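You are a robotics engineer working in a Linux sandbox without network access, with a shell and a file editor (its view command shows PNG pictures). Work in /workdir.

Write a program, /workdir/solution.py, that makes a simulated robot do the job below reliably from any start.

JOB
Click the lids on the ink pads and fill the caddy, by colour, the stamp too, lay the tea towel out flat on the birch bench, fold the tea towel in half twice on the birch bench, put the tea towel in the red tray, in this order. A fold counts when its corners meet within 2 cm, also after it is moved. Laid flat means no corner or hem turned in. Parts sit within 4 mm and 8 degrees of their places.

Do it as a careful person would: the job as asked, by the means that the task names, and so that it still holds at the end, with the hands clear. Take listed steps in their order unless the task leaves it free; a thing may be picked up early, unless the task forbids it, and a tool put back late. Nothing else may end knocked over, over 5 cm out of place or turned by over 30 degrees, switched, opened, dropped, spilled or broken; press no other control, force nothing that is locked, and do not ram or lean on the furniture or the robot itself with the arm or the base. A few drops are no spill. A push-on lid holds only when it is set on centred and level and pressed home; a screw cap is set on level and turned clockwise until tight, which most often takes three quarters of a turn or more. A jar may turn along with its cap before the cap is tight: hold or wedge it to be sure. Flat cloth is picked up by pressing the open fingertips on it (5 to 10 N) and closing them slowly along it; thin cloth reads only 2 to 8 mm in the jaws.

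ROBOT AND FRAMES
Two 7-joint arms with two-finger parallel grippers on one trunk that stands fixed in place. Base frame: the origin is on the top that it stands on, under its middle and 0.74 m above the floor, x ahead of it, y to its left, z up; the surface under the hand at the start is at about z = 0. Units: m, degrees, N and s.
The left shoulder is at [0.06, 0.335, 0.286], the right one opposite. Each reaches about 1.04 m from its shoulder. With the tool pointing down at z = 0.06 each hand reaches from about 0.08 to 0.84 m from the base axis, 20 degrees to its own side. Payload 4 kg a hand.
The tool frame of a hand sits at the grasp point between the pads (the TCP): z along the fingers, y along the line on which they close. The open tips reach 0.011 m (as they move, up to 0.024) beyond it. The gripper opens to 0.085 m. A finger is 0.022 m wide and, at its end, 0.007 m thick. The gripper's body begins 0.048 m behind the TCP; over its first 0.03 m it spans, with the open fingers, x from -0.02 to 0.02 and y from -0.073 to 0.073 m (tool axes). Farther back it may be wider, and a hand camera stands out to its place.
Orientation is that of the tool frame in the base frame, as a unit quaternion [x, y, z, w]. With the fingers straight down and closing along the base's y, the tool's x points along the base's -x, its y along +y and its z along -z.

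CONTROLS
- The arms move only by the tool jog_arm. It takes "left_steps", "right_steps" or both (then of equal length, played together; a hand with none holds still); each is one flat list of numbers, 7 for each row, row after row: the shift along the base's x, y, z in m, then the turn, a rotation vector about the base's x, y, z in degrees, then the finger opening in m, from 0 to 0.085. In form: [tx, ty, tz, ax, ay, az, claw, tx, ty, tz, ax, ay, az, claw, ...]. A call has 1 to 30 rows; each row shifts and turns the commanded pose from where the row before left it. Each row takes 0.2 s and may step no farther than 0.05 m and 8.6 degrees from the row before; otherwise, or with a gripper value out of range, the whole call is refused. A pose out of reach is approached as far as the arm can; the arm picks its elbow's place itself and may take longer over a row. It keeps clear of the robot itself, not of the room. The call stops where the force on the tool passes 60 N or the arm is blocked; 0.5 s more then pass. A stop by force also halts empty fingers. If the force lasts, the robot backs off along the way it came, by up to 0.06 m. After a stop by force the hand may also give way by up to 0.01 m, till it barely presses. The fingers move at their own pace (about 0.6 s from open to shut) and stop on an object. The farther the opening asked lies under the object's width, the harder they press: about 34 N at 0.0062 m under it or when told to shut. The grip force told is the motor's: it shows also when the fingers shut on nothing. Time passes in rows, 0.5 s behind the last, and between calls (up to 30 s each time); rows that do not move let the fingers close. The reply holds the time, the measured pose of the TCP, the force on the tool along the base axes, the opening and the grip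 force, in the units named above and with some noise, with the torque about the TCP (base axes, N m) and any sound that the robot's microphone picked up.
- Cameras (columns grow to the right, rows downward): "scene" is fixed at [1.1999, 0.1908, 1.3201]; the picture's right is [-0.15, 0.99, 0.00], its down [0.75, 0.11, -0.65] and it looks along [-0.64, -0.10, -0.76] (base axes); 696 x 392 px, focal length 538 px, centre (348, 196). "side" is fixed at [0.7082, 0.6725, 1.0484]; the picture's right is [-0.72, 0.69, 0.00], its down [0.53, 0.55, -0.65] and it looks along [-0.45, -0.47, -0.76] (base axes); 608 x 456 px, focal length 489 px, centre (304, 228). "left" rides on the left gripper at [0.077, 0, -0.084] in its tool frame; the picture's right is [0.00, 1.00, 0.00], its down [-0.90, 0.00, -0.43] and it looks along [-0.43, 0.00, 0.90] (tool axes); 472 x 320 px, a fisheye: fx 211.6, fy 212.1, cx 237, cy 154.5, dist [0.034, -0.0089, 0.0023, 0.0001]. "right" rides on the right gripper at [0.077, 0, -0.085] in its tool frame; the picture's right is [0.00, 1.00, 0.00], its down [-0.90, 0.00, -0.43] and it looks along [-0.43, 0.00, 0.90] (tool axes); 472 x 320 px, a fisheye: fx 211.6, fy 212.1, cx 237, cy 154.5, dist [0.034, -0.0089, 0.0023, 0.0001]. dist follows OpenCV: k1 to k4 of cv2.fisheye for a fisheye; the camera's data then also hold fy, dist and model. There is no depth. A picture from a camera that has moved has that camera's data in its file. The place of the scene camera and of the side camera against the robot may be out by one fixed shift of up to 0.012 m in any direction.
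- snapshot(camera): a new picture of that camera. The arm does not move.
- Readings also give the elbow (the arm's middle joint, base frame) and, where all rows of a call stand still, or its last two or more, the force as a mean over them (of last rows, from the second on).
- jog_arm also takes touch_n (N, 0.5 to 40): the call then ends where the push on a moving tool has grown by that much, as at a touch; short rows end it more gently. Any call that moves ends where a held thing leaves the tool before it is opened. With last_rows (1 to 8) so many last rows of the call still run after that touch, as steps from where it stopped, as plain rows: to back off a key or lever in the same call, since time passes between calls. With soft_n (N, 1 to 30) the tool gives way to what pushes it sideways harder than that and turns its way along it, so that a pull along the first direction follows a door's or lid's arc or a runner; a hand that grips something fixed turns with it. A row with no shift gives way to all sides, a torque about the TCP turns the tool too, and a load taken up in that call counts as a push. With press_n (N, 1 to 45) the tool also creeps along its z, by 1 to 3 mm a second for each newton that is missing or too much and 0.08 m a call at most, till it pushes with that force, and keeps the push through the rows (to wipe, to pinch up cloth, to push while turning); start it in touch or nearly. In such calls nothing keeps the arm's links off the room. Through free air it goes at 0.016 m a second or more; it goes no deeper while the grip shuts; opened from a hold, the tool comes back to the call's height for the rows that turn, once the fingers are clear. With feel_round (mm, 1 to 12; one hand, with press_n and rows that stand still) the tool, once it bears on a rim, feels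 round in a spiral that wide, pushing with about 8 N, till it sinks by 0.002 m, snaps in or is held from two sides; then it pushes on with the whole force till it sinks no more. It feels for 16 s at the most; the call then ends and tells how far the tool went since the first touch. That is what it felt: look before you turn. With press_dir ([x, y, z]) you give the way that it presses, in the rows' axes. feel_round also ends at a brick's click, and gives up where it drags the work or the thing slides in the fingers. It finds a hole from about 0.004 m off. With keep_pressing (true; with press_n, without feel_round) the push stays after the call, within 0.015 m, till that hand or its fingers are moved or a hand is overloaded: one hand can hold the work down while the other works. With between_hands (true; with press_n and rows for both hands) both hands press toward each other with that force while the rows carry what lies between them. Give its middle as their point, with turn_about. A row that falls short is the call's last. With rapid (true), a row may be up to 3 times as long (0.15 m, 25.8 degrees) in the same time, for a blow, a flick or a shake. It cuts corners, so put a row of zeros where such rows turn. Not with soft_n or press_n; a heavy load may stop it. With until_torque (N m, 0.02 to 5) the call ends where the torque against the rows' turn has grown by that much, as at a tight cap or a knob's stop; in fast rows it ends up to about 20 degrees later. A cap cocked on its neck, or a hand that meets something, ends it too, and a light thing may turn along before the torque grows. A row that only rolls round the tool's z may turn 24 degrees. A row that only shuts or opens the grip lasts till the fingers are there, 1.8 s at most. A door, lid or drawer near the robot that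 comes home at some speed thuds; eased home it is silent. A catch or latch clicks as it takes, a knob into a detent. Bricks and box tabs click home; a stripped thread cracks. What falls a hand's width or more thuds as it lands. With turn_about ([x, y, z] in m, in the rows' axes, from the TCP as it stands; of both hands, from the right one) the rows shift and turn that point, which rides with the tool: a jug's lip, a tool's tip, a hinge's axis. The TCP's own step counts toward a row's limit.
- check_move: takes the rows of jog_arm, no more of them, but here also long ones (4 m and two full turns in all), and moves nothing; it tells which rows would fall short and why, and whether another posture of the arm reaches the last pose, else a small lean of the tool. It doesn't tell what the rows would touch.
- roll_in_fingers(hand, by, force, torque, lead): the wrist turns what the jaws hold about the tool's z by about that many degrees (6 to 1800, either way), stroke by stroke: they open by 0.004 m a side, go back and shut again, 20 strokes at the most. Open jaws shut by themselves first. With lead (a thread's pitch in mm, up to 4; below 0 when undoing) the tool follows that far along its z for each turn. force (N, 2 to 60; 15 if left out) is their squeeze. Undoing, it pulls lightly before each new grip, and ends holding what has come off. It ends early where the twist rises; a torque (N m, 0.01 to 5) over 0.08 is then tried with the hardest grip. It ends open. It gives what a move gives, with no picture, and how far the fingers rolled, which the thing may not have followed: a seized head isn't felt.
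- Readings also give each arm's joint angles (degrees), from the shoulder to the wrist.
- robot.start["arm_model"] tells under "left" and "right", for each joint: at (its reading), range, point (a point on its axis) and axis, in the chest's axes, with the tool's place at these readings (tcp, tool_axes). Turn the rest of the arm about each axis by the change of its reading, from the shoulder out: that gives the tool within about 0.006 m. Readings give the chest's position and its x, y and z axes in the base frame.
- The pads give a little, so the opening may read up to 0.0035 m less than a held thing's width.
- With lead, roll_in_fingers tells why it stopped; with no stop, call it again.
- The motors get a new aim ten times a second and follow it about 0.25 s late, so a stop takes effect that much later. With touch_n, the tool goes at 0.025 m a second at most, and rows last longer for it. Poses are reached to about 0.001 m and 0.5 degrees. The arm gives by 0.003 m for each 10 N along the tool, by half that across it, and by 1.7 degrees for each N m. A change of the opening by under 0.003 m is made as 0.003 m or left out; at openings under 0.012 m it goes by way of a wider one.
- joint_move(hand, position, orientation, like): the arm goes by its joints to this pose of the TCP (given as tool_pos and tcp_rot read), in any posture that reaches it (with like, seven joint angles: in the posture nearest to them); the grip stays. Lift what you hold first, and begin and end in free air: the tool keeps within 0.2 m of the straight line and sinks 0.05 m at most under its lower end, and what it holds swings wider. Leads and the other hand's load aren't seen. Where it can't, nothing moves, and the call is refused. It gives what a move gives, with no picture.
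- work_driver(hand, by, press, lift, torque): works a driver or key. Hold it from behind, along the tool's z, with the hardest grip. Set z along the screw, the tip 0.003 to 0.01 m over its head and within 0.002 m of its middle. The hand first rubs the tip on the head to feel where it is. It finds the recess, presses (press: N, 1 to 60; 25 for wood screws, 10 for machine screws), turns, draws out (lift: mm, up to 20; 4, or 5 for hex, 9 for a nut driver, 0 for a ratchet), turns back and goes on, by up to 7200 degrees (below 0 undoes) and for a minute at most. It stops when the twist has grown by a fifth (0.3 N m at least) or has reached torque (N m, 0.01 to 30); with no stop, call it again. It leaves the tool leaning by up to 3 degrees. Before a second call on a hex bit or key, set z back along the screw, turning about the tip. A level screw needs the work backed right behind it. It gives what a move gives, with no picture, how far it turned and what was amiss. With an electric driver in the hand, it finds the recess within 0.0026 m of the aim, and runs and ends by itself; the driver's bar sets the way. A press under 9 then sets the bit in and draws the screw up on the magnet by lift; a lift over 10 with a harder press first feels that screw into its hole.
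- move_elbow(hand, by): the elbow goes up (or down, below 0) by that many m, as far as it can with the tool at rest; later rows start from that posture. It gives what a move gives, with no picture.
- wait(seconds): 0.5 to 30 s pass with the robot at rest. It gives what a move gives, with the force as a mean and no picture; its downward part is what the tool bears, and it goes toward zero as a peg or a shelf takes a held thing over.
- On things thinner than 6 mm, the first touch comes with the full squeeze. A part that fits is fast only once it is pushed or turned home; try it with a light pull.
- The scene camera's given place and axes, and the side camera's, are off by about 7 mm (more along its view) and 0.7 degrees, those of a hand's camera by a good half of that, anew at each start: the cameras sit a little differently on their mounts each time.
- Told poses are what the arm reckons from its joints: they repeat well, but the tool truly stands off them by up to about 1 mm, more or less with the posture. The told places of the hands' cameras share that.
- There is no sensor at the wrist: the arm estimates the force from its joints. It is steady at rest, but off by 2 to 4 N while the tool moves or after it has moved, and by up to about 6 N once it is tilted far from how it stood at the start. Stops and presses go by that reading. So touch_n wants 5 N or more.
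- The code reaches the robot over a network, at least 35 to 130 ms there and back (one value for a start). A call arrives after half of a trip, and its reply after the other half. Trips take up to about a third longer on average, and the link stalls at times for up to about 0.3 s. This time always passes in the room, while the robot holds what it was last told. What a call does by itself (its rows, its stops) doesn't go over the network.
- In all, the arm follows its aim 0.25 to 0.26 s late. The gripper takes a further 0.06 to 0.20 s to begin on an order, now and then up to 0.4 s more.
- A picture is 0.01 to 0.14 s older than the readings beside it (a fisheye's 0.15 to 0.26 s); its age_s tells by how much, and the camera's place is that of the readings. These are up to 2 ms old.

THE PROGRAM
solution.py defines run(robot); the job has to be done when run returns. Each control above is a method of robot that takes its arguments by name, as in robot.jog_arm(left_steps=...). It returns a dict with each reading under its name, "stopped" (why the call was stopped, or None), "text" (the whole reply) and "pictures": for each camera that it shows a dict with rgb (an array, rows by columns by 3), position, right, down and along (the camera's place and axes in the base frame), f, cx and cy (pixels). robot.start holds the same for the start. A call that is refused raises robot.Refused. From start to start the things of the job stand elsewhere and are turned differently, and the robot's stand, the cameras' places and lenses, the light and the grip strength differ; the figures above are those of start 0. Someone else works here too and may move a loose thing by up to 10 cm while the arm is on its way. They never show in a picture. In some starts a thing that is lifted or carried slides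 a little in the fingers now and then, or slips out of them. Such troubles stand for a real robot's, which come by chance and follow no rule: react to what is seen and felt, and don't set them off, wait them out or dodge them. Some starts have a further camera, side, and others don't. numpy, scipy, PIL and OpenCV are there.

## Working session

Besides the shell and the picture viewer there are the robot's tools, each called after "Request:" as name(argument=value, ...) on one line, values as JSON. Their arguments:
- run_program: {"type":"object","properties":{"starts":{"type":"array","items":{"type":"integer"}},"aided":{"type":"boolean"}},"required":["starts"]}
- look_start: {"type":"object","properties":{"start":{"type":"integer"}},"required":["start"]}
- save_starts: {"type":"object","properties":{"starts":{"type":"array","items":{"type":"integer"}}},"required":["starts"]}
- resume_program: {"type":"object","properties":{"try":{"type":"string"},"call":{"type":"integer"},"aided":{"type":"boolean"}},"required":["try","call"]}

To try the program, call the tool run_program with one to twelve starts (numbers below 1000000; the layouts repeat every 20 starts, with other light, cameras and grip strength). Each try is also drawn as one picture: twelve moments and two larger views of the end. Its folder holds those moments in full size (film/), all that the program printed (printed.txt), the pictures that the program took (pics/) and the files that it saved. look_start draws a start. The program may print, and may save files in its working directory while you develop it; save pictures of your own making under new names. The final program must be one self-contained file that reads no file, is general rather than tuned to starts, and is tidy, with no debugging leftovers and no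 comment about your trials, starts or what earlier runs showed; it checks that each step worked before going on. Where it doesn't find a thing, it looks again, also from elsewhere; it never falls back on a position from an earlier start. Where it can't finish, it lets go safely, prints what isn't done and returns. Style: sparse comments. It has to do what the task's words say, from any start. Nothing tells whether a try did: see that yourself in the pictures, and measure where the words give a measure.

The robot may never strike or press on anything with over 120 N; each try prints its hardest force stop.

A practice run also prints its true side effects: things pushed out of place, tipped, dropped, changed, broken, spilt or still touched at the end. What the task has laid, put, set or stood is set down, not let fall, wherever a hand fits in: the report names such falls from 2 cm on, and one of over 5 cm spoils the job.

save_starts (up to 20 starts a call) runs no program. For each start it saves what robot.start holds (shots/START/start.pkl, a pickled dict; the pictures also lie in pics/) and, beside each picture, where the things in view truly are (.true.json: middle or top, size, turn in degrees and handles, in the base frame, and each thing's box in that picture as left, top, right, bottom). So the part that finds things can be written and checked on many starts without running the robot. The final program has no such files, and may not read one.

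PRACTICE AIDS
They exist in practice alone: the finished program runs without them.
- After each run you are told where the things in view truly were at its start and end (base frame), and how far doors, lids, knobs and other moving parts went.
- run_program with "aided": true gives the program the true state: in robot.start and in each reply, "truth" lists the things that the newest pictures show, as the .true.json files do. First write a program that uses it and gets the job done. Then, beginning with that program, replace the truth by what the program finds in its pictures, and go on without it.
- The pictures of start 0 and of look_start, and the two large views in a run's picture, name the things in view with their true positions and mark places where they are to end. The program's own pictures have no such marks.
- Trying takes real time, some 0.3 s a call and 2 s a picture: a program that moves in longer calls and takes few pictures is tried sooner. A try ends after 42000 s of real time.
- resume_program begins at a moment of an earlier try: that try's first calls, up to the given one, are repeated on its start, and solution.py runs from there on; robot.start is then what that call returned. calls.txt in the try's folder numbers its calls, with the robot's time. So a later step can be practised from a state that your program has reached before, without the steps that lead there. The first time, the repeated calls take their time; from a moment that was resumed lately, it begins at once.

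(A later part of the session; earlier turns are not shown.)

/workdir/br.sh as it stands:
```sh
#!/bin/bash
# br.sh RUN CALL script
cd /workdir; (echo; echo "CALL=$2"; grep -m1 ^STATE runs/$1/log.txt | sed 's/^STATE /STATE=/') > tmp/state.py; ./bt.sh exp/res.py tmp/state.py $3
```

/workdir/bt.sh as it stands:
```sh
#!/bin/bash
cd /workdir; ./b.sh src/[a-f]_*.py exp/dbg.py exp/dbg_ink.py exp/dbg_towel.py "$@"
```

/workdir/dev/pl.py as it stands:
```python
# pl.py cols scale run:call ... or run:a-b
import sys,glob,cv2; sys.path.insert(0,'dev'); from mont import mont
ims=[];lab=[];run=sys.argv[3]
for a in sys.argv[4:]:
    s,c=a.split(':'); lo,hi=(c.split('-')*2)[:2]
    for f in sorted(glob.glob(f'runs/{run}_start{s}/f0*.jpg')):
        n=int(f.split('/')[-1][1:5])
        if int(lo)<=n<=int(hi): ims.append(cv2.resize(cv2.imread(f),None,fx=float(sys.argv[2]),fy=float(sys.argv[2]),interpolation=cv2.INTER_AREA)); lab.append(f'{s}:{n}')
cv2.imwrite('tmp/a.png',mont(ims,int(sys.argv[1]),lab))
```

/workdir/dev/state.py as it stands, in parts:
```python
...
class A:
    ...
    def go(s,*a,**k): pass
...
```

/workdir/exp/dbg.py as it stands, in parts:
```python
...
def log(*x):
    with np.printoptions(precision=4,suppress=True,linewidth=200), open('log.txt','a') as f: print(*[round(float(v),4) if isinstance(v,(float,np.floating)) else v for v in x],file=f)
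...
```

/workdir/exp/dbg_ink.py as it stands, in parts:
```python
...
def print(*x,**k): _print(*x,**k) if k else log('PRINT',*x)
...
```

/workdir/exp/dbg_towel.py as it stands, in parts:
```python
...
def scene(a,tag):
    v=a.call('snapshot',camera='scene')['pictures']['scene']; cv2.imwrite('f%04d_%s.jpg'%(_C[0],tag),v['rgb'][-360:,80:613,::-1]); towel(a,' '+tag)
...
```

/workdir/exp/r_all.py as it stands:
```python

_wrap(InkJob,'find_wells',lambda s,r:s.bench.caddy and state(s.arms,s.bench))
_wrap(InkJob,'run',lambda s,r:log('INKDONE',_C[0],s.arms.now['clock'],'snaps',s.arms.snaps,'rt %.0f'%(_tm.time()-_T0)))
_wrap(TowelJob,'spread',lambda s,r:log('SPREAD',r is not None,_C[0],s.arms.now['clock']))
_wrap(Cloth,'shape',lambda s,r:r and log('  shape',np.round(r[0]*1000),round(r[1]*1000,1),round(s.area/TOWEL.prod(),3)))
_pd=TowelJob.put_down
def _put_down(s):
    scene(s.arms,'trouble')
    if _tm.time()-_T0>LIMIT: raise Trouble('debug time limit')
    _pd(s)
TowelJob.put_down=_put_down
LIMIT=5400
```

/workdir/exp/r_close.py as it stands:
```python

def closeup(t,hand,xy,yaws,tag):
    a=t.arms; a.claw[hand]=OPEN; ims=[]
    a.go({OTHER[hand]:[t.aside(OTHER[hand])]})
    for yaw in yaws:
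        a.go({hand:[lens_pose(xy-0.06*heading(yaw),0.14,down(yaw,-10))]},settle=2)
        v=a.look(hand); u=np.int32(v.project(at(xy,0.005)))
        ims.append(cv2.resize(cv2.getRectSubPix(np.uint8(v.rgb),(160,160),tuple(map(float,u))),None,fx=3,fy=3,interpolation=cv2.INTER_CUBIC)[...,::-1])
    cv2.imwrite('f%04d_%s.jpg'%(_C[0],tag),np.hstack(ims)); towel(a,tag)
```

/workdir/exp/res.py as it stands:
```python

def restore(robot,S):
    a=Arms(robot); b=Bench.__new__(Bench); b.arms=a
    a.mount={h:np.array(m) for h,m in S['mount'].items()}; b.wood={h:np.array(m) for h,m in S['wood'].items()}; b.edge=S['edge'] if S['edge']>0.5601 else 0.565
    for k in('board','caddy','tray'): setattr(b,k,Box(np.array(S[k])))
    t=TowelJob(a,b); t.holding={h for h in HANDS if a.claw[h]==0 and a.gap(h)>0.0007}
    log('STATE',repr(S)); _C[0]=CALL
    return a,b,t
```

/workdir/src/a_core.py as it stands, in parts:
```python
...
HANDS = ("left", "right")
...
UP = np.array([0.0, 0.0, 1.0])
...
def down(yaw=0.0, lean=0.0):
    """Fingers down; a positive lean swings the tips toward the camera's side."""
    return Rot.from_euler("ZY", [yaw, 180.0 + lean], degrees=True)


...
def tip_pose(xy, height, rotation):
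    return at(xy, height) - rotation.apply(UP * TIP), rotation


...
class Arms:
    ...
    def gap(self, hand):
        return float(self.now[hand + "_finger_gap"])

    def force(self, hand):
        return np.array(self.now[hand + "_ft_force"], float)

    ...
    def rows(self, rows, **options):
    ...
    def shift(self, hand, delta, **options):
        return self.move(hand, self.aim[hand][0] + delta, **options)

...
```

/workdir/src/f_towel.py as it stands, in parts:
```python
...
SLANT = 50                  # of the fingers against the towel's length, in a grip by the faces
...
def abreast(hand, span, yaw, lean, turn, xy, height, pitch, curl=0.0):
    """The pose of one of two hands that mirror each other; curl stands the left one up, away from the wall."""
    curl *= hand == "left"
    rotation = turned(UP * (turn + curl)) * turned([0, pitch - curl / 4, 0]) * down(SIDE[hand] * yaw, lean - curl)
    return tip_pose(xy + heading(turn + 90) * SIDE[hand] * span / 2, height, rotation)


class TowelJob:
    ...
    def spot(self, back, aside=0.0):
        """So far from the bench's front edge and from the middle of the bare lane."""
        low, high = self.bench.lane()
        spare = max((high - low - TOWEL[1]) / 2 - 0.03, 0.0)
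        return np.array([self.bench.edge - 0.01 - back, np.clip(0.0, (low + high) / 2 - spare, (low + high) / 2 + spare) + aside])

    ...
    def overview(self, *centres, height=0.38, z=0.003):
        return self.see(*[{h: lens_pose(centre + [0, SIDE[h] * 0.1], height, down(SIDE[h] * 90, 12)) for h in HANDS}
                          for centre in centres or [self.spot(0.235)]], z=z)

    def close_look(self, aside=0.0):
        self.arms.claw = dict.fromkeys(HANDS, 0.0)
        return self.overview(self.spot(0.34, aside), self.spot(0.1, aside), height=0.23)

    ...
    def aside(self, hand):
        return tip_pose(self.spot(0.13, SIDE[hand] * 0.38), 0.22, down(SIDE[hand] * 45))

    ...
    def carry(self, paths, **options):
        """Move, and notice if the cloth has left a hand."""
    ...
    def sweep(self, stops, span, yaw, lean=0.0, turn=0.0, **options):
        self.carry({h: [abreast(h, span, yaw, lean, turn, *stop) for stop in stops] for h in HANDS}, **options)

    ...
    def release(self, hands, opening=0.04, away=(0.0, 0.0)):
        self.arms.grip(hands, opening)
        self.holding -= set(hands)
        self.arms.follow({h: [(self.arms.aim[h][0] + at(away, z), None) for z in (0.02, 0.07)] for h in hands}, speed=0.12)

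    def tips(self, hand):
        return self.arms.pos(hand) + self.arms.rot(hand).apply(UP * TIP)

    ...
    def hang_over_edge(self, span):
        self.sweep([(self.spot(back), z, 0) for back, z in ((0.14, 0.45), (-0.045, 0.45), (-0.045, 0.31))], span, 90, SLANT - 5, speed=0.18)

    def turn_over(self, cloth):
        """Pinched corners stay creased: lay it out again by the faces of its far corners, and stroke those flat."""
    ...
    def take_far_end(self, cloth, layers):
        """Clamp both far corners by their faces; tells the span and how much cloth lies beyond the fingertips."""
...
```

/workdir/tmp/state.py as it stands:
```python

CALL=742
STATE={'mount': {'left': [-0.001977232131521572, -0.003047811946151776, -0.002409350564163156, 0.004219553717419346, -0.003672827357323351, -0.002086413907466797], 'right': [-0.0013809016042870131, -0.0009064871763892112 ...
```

Request:
resume_program(try="064_start101", call=742, aided=true)

```text
start 101: the program ran to its end; ended at 1537 s after 15 calls; force stops 0; side effects: none; picture: runs/066_start101/film.png
truly, at the start (base frame, m): round ink pad middle [0.352, -0.387, 0.02], turned 90.0 degrees; round ink pad middle [0.418, -0.243, 0.02], turned 90.0 degrees; round ink pad middle [0.477, -0.273, 0.02], turned -159.0 degrees; round ink pad middle [0.36, -0.199, 0.019], turned -11.0 degrees; star stamp middle [0.418, -0.315, 0.031], turned 90.0 degrees; ink pad lid middle [0.478, -0.195, 0.012], turned -179.0 degrees; ink pad lid middle [0.419, -0.434, 0.012], turned 88.0 degrees; ink pad lid middle [0.352, -0.315, 0.014], turned -90.0 degrees; ink pad lid middle [0.504, -0.419, 0.014], turned -65.0 degrees; tea towel middle [0.295, 0.058, 0.016], its own corners [[0.386,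 0.121, 0.001], [0.315, 0.056, 0.001], [0.2, 0.095, 0.002], [0.343, -0.049, 0.001]], 24% lying open; birch bench top [0.165, 0.03, 0.0], turned 90.0 degrees; towel tray top [0.386, 0.328, 0.004], turned 87.0 degrees; red tray middle [0.386, 0.328, 0.018], turned 87.0 degrees; ink board middle [0.36, -0.315, 0.003], turned 90.0 degrees; ink caddy middle [0.258, -0.315, 0.013], turned 90.0 degrees
truly, at the end (base frame, m): round ink pad middle [0.286, -0.348, 0.026], turned 100.0 degrees; round ink pad middle [0.286, -0.282, 0.026], turned 121.0 degrees; round ink pad middle [0.232, -0.381, 0.026], turned -108.0 degrees; round ink pad middle [0.232, -0.249, 0.026], turned 40.0 degrees; star stamp middle [0.232, -0.316, 0.037], turned 90.0 degrees; ink pad lid middle [0.286, -0.348, 0.04], turned -109.0 degrees; ink pad lid middle [0.286, -0.282, 0.04], turned 177.0 degrees; ink pad lid middle [0.232, -0.381, 0.04], turned -30.0 degrees; ink pad lid middle [0.232, -0.249, 0.04], turned -12.0 degrees; tea towel middle [0.327, -0.05, 0.004], its own corners [[0.134, 0.141, 0.009], [0.12, -0.164, 0.001], [0.486, -0.194, 0.006], [0.553, 0.07, 0.006]], 88% lying open; birch bench top [0.165, 0.03, 0.0], turned 90.0 degrees; towel tray top [0.386, 0.328, 0.004], turned 87.0 degrees; red tray middle [0.386, 0.328, 0.018], turned 87.0 degrees; ink caddy middle [0.258, -0.315, 0.013], turned 90.0 degrees; ink board middle [0.36, -0.315, 0.003], turned 90.0 degrees
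```

```bash
cd /workdir; tail -n +2 runs/066_start101/log.txt | cut -c1-220; python3 dev/pl.py 1 1 066 101:0-2000
```

```text
 elbow 749 r 0.037 [ 0.27 -0.13  0.58] [ 0.29 -0.21  0.62] 1.8
far c 750 t 1524.6 [[134, 141, 9], [120, -164, 1], [486, -194, 6], [553, 70, 6]] 0.88 0.023
near c 757 t 1536.8 [[134, 141, 9], [120, -164, 1], [486, -194, 6], [553, 70, 6]] 0.88 0.023
```

View /workdir/tmp/a.png

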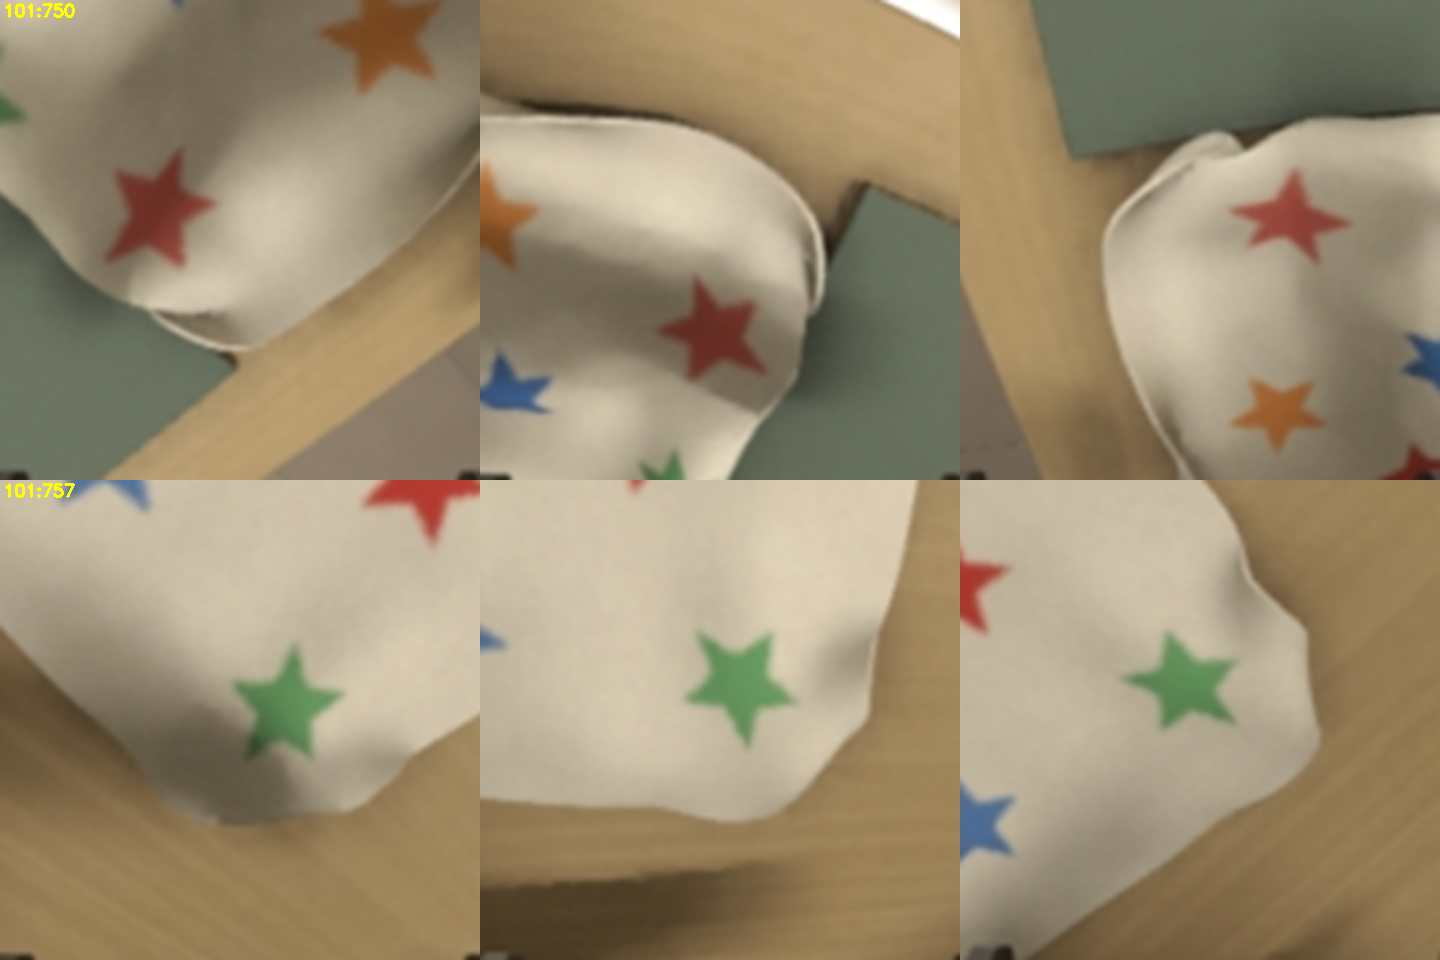

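```bash
cd /workdir && cat > exp/r_c2.py <<'E'
def splay(t,hand,xy,yaw):
    a=t.arms; a.claw[hand]=0.0
    for z,sp in((0.06,0.2),(0.005,0.08)): t.carry({hand:[tip_pose(xy,z,down(yaw))]},speed=sp)
    a.rows({hand:[np.zeros(7)]*5+[np.r_[np.zeros(6),g] for g in np.linspace(0.013,0.07,12)]},press_n=8); log('  splay',a.force(hand),a.gap(hand),t.tips(hand))
    a.claw[hand]=0.07; a.shift(hand,UP*0.07)
def run(robot):
    a,b,t=restore(robot,STATE)
    a.go({'left':[t.aside('left')]})
    splay(t,'right',np.array([0.503,-0.168]),-45)
    closeup(t,'right',np.array([0.5,-0.18]),(-45,-160),'far')
    splay(t,'right',np.array([0.51,-0.175]),-45)
    closeup(t,'right',np.array([0.5,-0.18]),(-45,-160),'far')
    c=t.turn_over(t.close_look())
    span,_=t.take_far_end(c,1); t.hang_over_edge(span)
    t.sweep([(t.spot(-0.06),0.46,0)],span,90,SLANT-5)
    for d in ([0,0,-0.14],[0,0.12,0]):
        d=np.r_[d,0,0,0,0]; a.rows({h:[d,-d]*4+[0*d]*2 for h in HANDS},rapid=True); scene(a,'shaken')
    t.hang_over_edge(span)
    t.carry({h: [abreast(h, span, 70, 25, 0, t.spot(0.255), 0.07, 0), abreast(h, span, 45, 0, 0, t.spot(0.41), 0.02, 15)] for h in HANDS})
    t.release(HANDS); t.overview()
E
./br.sh 064_start101 742 "exp/r_all.py exp/r_close.py exp/r_c2.py"
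```

```text
(no output)
```

Request:
resume_program(try="064_start101", call=742, aided=true)

```text
start 101: the program crashed; ended at 1639 s after 57 calls; force stops 0; side effects: none; picture: runs/067_start101/film.png
truly, at the start (base frame, m): round ink pad middle [0.352, -0.387, 0.02], turned 90.0 degrees; round ink pad middle [0.418, -0.243, 0.02], turned 90.0 degrees; round ink pad middle [0.477, -0.273, 0.02], turned -159.0 degrees; round ink pad middle [0.36, -0.199, 0.019], turned -11.0 degrees; star stamp middle [0.418, -0.315, 0.031], turned 90.0 degrees; ink pad lid middle [0.478, -0.195, 0.012], turned -179.0 degrees; ink pad lid middle [0.419, -0.434, 0.012], turned 88.0 degrees; ink pad lid middle [0.352, -0.315, 0.014], turned -90.0 degrees; ink pad lid middle [0.504, -0.419, 0.014], turned -65.0 degrees; tea towel middle [0.295, 0.058, 0.016], its own corners [[0.386, 0.121, 0.001], [0.315, 0.056, 0.001], [0.2, 0.095, 0.002], [0.343, -0.049, 0.001]], 24% lying open; birch bench top [0.165, 0.03, 0.0], turned 90.0 degrees; towel tray top [0.386, 0.328, 0.004], turned 87.0 degrees; red tray middle [0.386, 0.328, 0.018], turned 87.0 degrees; ink board middle [0.36, -0.315, 0.003], turned 90.0 degrees; ink caddy middle [0.258, -0.315, 0.013], turned 90.0 degrees
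truly, at the end (base frame, m): round ink pad middle [0.285, -0.349, 0.026], turned 99.0 degrees; round ink pad middle [0.286, -0.283, 0.026], turned 121.0 degrees; round ink pad middle [0.231, -0.381, 0.026], turned -108.0 degrees; round ink pad middle [0.232, -0.249, 0.026], turned 40.0 degrees; star stamp middle [0.231, -0.316, 0.037], turned 90.0 degrees; ink pad lid middle [0.285, -0.349, 0.04], turned -110.0 degrees; ink pad lid middle [0.286, -0.283, 0.04], turned 176.0 degrees; ink pad lid middle [0.231, -0.381, 0.04], turned -30.0 degrees; ink pad lid middle [0.232, -0.249, 0.04], turned -12.0 degrees; tea towel middle [0.351, -0.021, 0.002], its own corners [[0.548, 0.171, 0.001], [0.565, -0.147, 0.011], [0.18, -0.184, 0.01], [0.147, 0.111, 0.019]], 95% lying open; birch bench top [0.165, 0.03, 0.0], turned 90.0 degrees; towel tray top [0.386, 0.328, 0.004], turned 87.0 degrees; red tray middle [0.386, 0.328, 0.018], turned 87.0 degrees; ink board middle [0.36, -0.317, 0.003], turned 89.0 degrees; ink caddy middle [0.258, -0.316, 0.013], turned 90.0 degrees
Traceback (most recent call last):
  File "solution.py", line 1877, in run
    span,_=t.take_far_end(c,1); t.hang_over_edge(span)
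           ~~~~~~~~~~~~~~^^^^^
  File "solution.py", line 1754, in g
    try: r=f(self,*x,**k); return r
           ~^^^^^^^^^^^^^
  File "solution.py", line 1650, in take_far_end
    raise Trouble("not all layers of the tea towel are in the fingers")
<run_path>.Trouble: not all layers of the tea towel are in the fingers
```

```bash
cd /workdir; tail -n +2 runs/067_start101/log.txt | grep -v 'elbow\|miss' | cut -c1-220; python3 dev/pl.py 3 0.55 067 101:0-2000
```

```text
  splay [-0.4  2.   5. ] 0.0704 [ 0.5037 -0.1671 -0.0059]
far c 752 t 1532.9 [[135, 142, 9], [120, -164, 1], [486, -211, 7], [559, 59, 6]] 0.88 0.026
  splay [0.7 2.8 4.5] 0.0712 [ 0.5092 -0.1731 -0.007 ]
far c 761 t 1551.8 [[138, 143, 8], [120, -164, 1], [478, -218, 11], [559, 43, 5]] 0.87 0.028
 see c 767 t 1557.8 [[138, 143, 8], [120, -164, 1], [478, -218, 11], [559, 43, 5]] 0.87 0.028
slid c 773 t 1575.1 [[181, 111, 9], [169, -189, 1], [542, -224, 4], [571, 40, -27]] 0.83 0.031
[(0.0019, 43.8), (0.0016, 44.0)]
 see c 786 t 1608.1 [[527, 177, 1], [529, -139, 18], [141, -159, 10], [123, 139, 19]] 0.95 0.019
slid c 790 t 1621.0 [[548, 171, 1], [567, -147, 18], [180, -184, 10], [147, 111, 19]] 0.95 0.019
[(0.0141, 0.0), (0.0141, 0.1)]
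```

View /workdir/tmp/a.png

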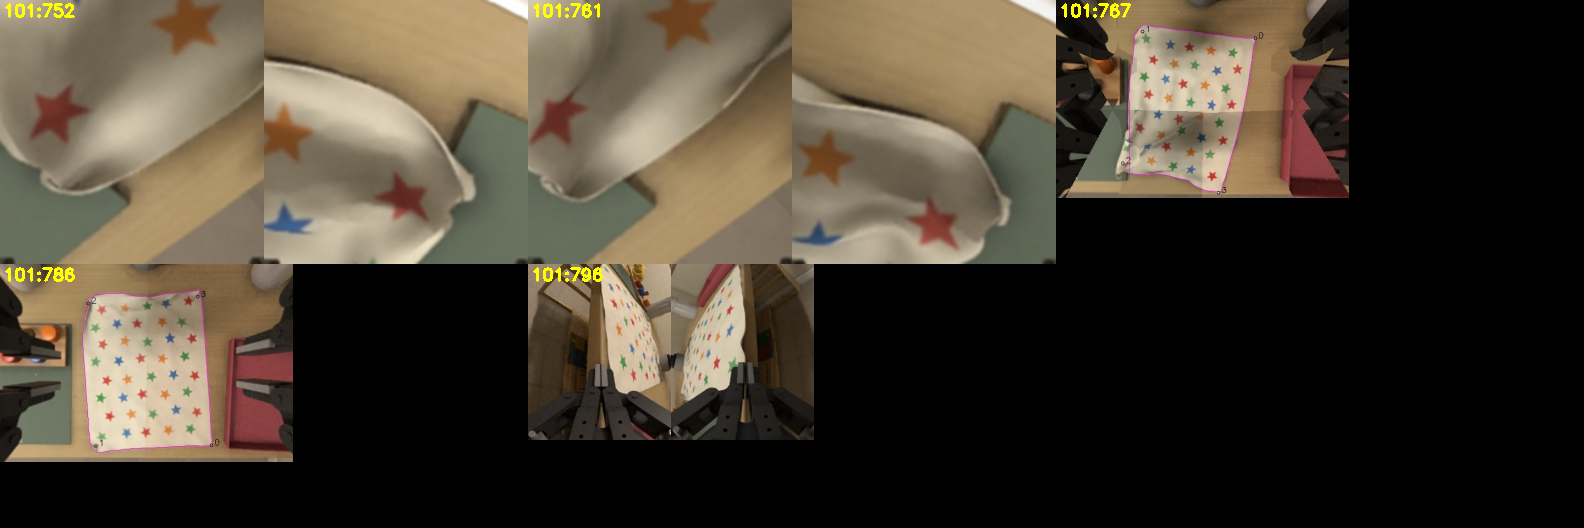

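```bash
cd /workdir && cat > dev/slid.py <<'E'
import sys,glob,re,numpy as np
for d in sorted(glob.glob('runs/'+sys.argv[1])):
    out=[];prev=None
    for l in open(d+'/log.txt'):
        m=re.match(r' ?(see|slid) c (\d+) t \S+ (\[\[.*\]\]) (\S+)',l)
        if m:
            P=np.array(eval(m[3]))
            if m[1]=='slid':
                k=P[:,0]>500; o=np.where(P[:,0]>563,np.hypot(P[:,0]-563,np.minimum(P[:,2],0)),P[:,0]-563)
                out.append(m[2]+':'+','.join('%d/%d'%(a,z) for a,z in zip(o[k],P[k,2])))
    print(d[5:],'  '.join(out))
E
python3 dev/slid.py '06[03]_*'; grep -n 'press_n' exp/f_towel_060.py
```

```text
060_start40 416:26/-18,24/-8  464:30/-14,21/-6  487:30/0,22/1,22/-11,22/-3
060_start41 337:26/-13,23/-13  364:26/-9,25/-5  410:24/-6,24/-7  440:25/0,25/-5,23/-9,21/-12
060_start42 
060_start43 306:27/-16,21/-18  353:24/-16,26/-4  382:20/-11,23/-3,25/-2,25/5
060_start44 
060_start45 404:27/-15,23/-14  553:24/-7,26/-12  599:28/-2,22/-13  624:25/6,21/2,23/-4,15/-3
060_start46 327:29/-19,24/-11  354:36/-24,27/-27  382:24/-16,25/-10  428:24/-10,21/-9  451:26/-5,22/-3,21/-11,24/-4
060_start47 377:25/-10,23/5  424:27/-3,23/-7  447:18/-10,17/-8,27/2,24/1
060_start48 409:22/6,27/-7  436:25/-16,26/-7  483:26/-14,26/-1  506:25/-3,24/7,21/-15,26/-8  836:24/-14,3/1  881:24/-17,21/7  904:29/-8,23/14,19/-13,18/-8
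060_start49 365:26/-9,24/-2  411:25/-11,23/-1  440:19/-8,17/-5,25/-1,20/3
063_start50 345:26/-5,25/-12  390:20/-12,20/-12  430:24/-5,20/-8,23/-5,23/-5
063_start51 354:22/-9,26/-13  400:24/-16,22/-11  428:17/-11,21/-7,22/-7,22/-6  503:22/-14,25/3  531:26/-1,27/-18  577:26/-14,20/-12  609:22/-1,17/-1,21/-2,12/-1
063_start52 315:25/-15,23/-3  342:25/-15,25/9  388:26/-8,25/-6  417:26/0,23/3,18/-12,21/-5
063_start53 322:24/-15,17/-5  363:30/-18,26/-11,26/-9,19/-3
063_start54 340:22/-13,25/0  385:27/-5,25/-2  413:16/-9,20/1,27/2,23/5
063_start55 379:27/-15,22/-17  407:30/-29,46/-42  557:27/-13,25/-23  585:33/-32,35/-7  630:26/-10,27/-12  658:27/1,30/0,22/-1,25/-3
063_start56 357:25/-7,23/-17  403:22/-16,22/2  553:26/6,25/-7  599:25/-2,19/-13  634:24/5,22/-8,21/-9,19/-8
063_start57 278:27/-15,26/-8  323:28/-18,26/-11  351:21/-8,23/-8,26/-7,26/0
063_start58 324:24/-8,14/-4  351:24/-1,14/1,19/-14,19/-3
063_start59 344:29/-13,-50/1  389:27/0,25/-10  417:25/8,26/-2,21/-10,20/-12
99:        arms.rows({h: [np.r_[np.zeros(6), arms.claw[h]]] * 5 + [np.zeros(7)] * 2 for h in grips}, press_n=7)
336:        arms.rows({h: [np.zeros(7)] * 9 + [np.r_[steps[h], np.zeros(5)]] * 14 for h in HANDS}, press_n=6)
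```

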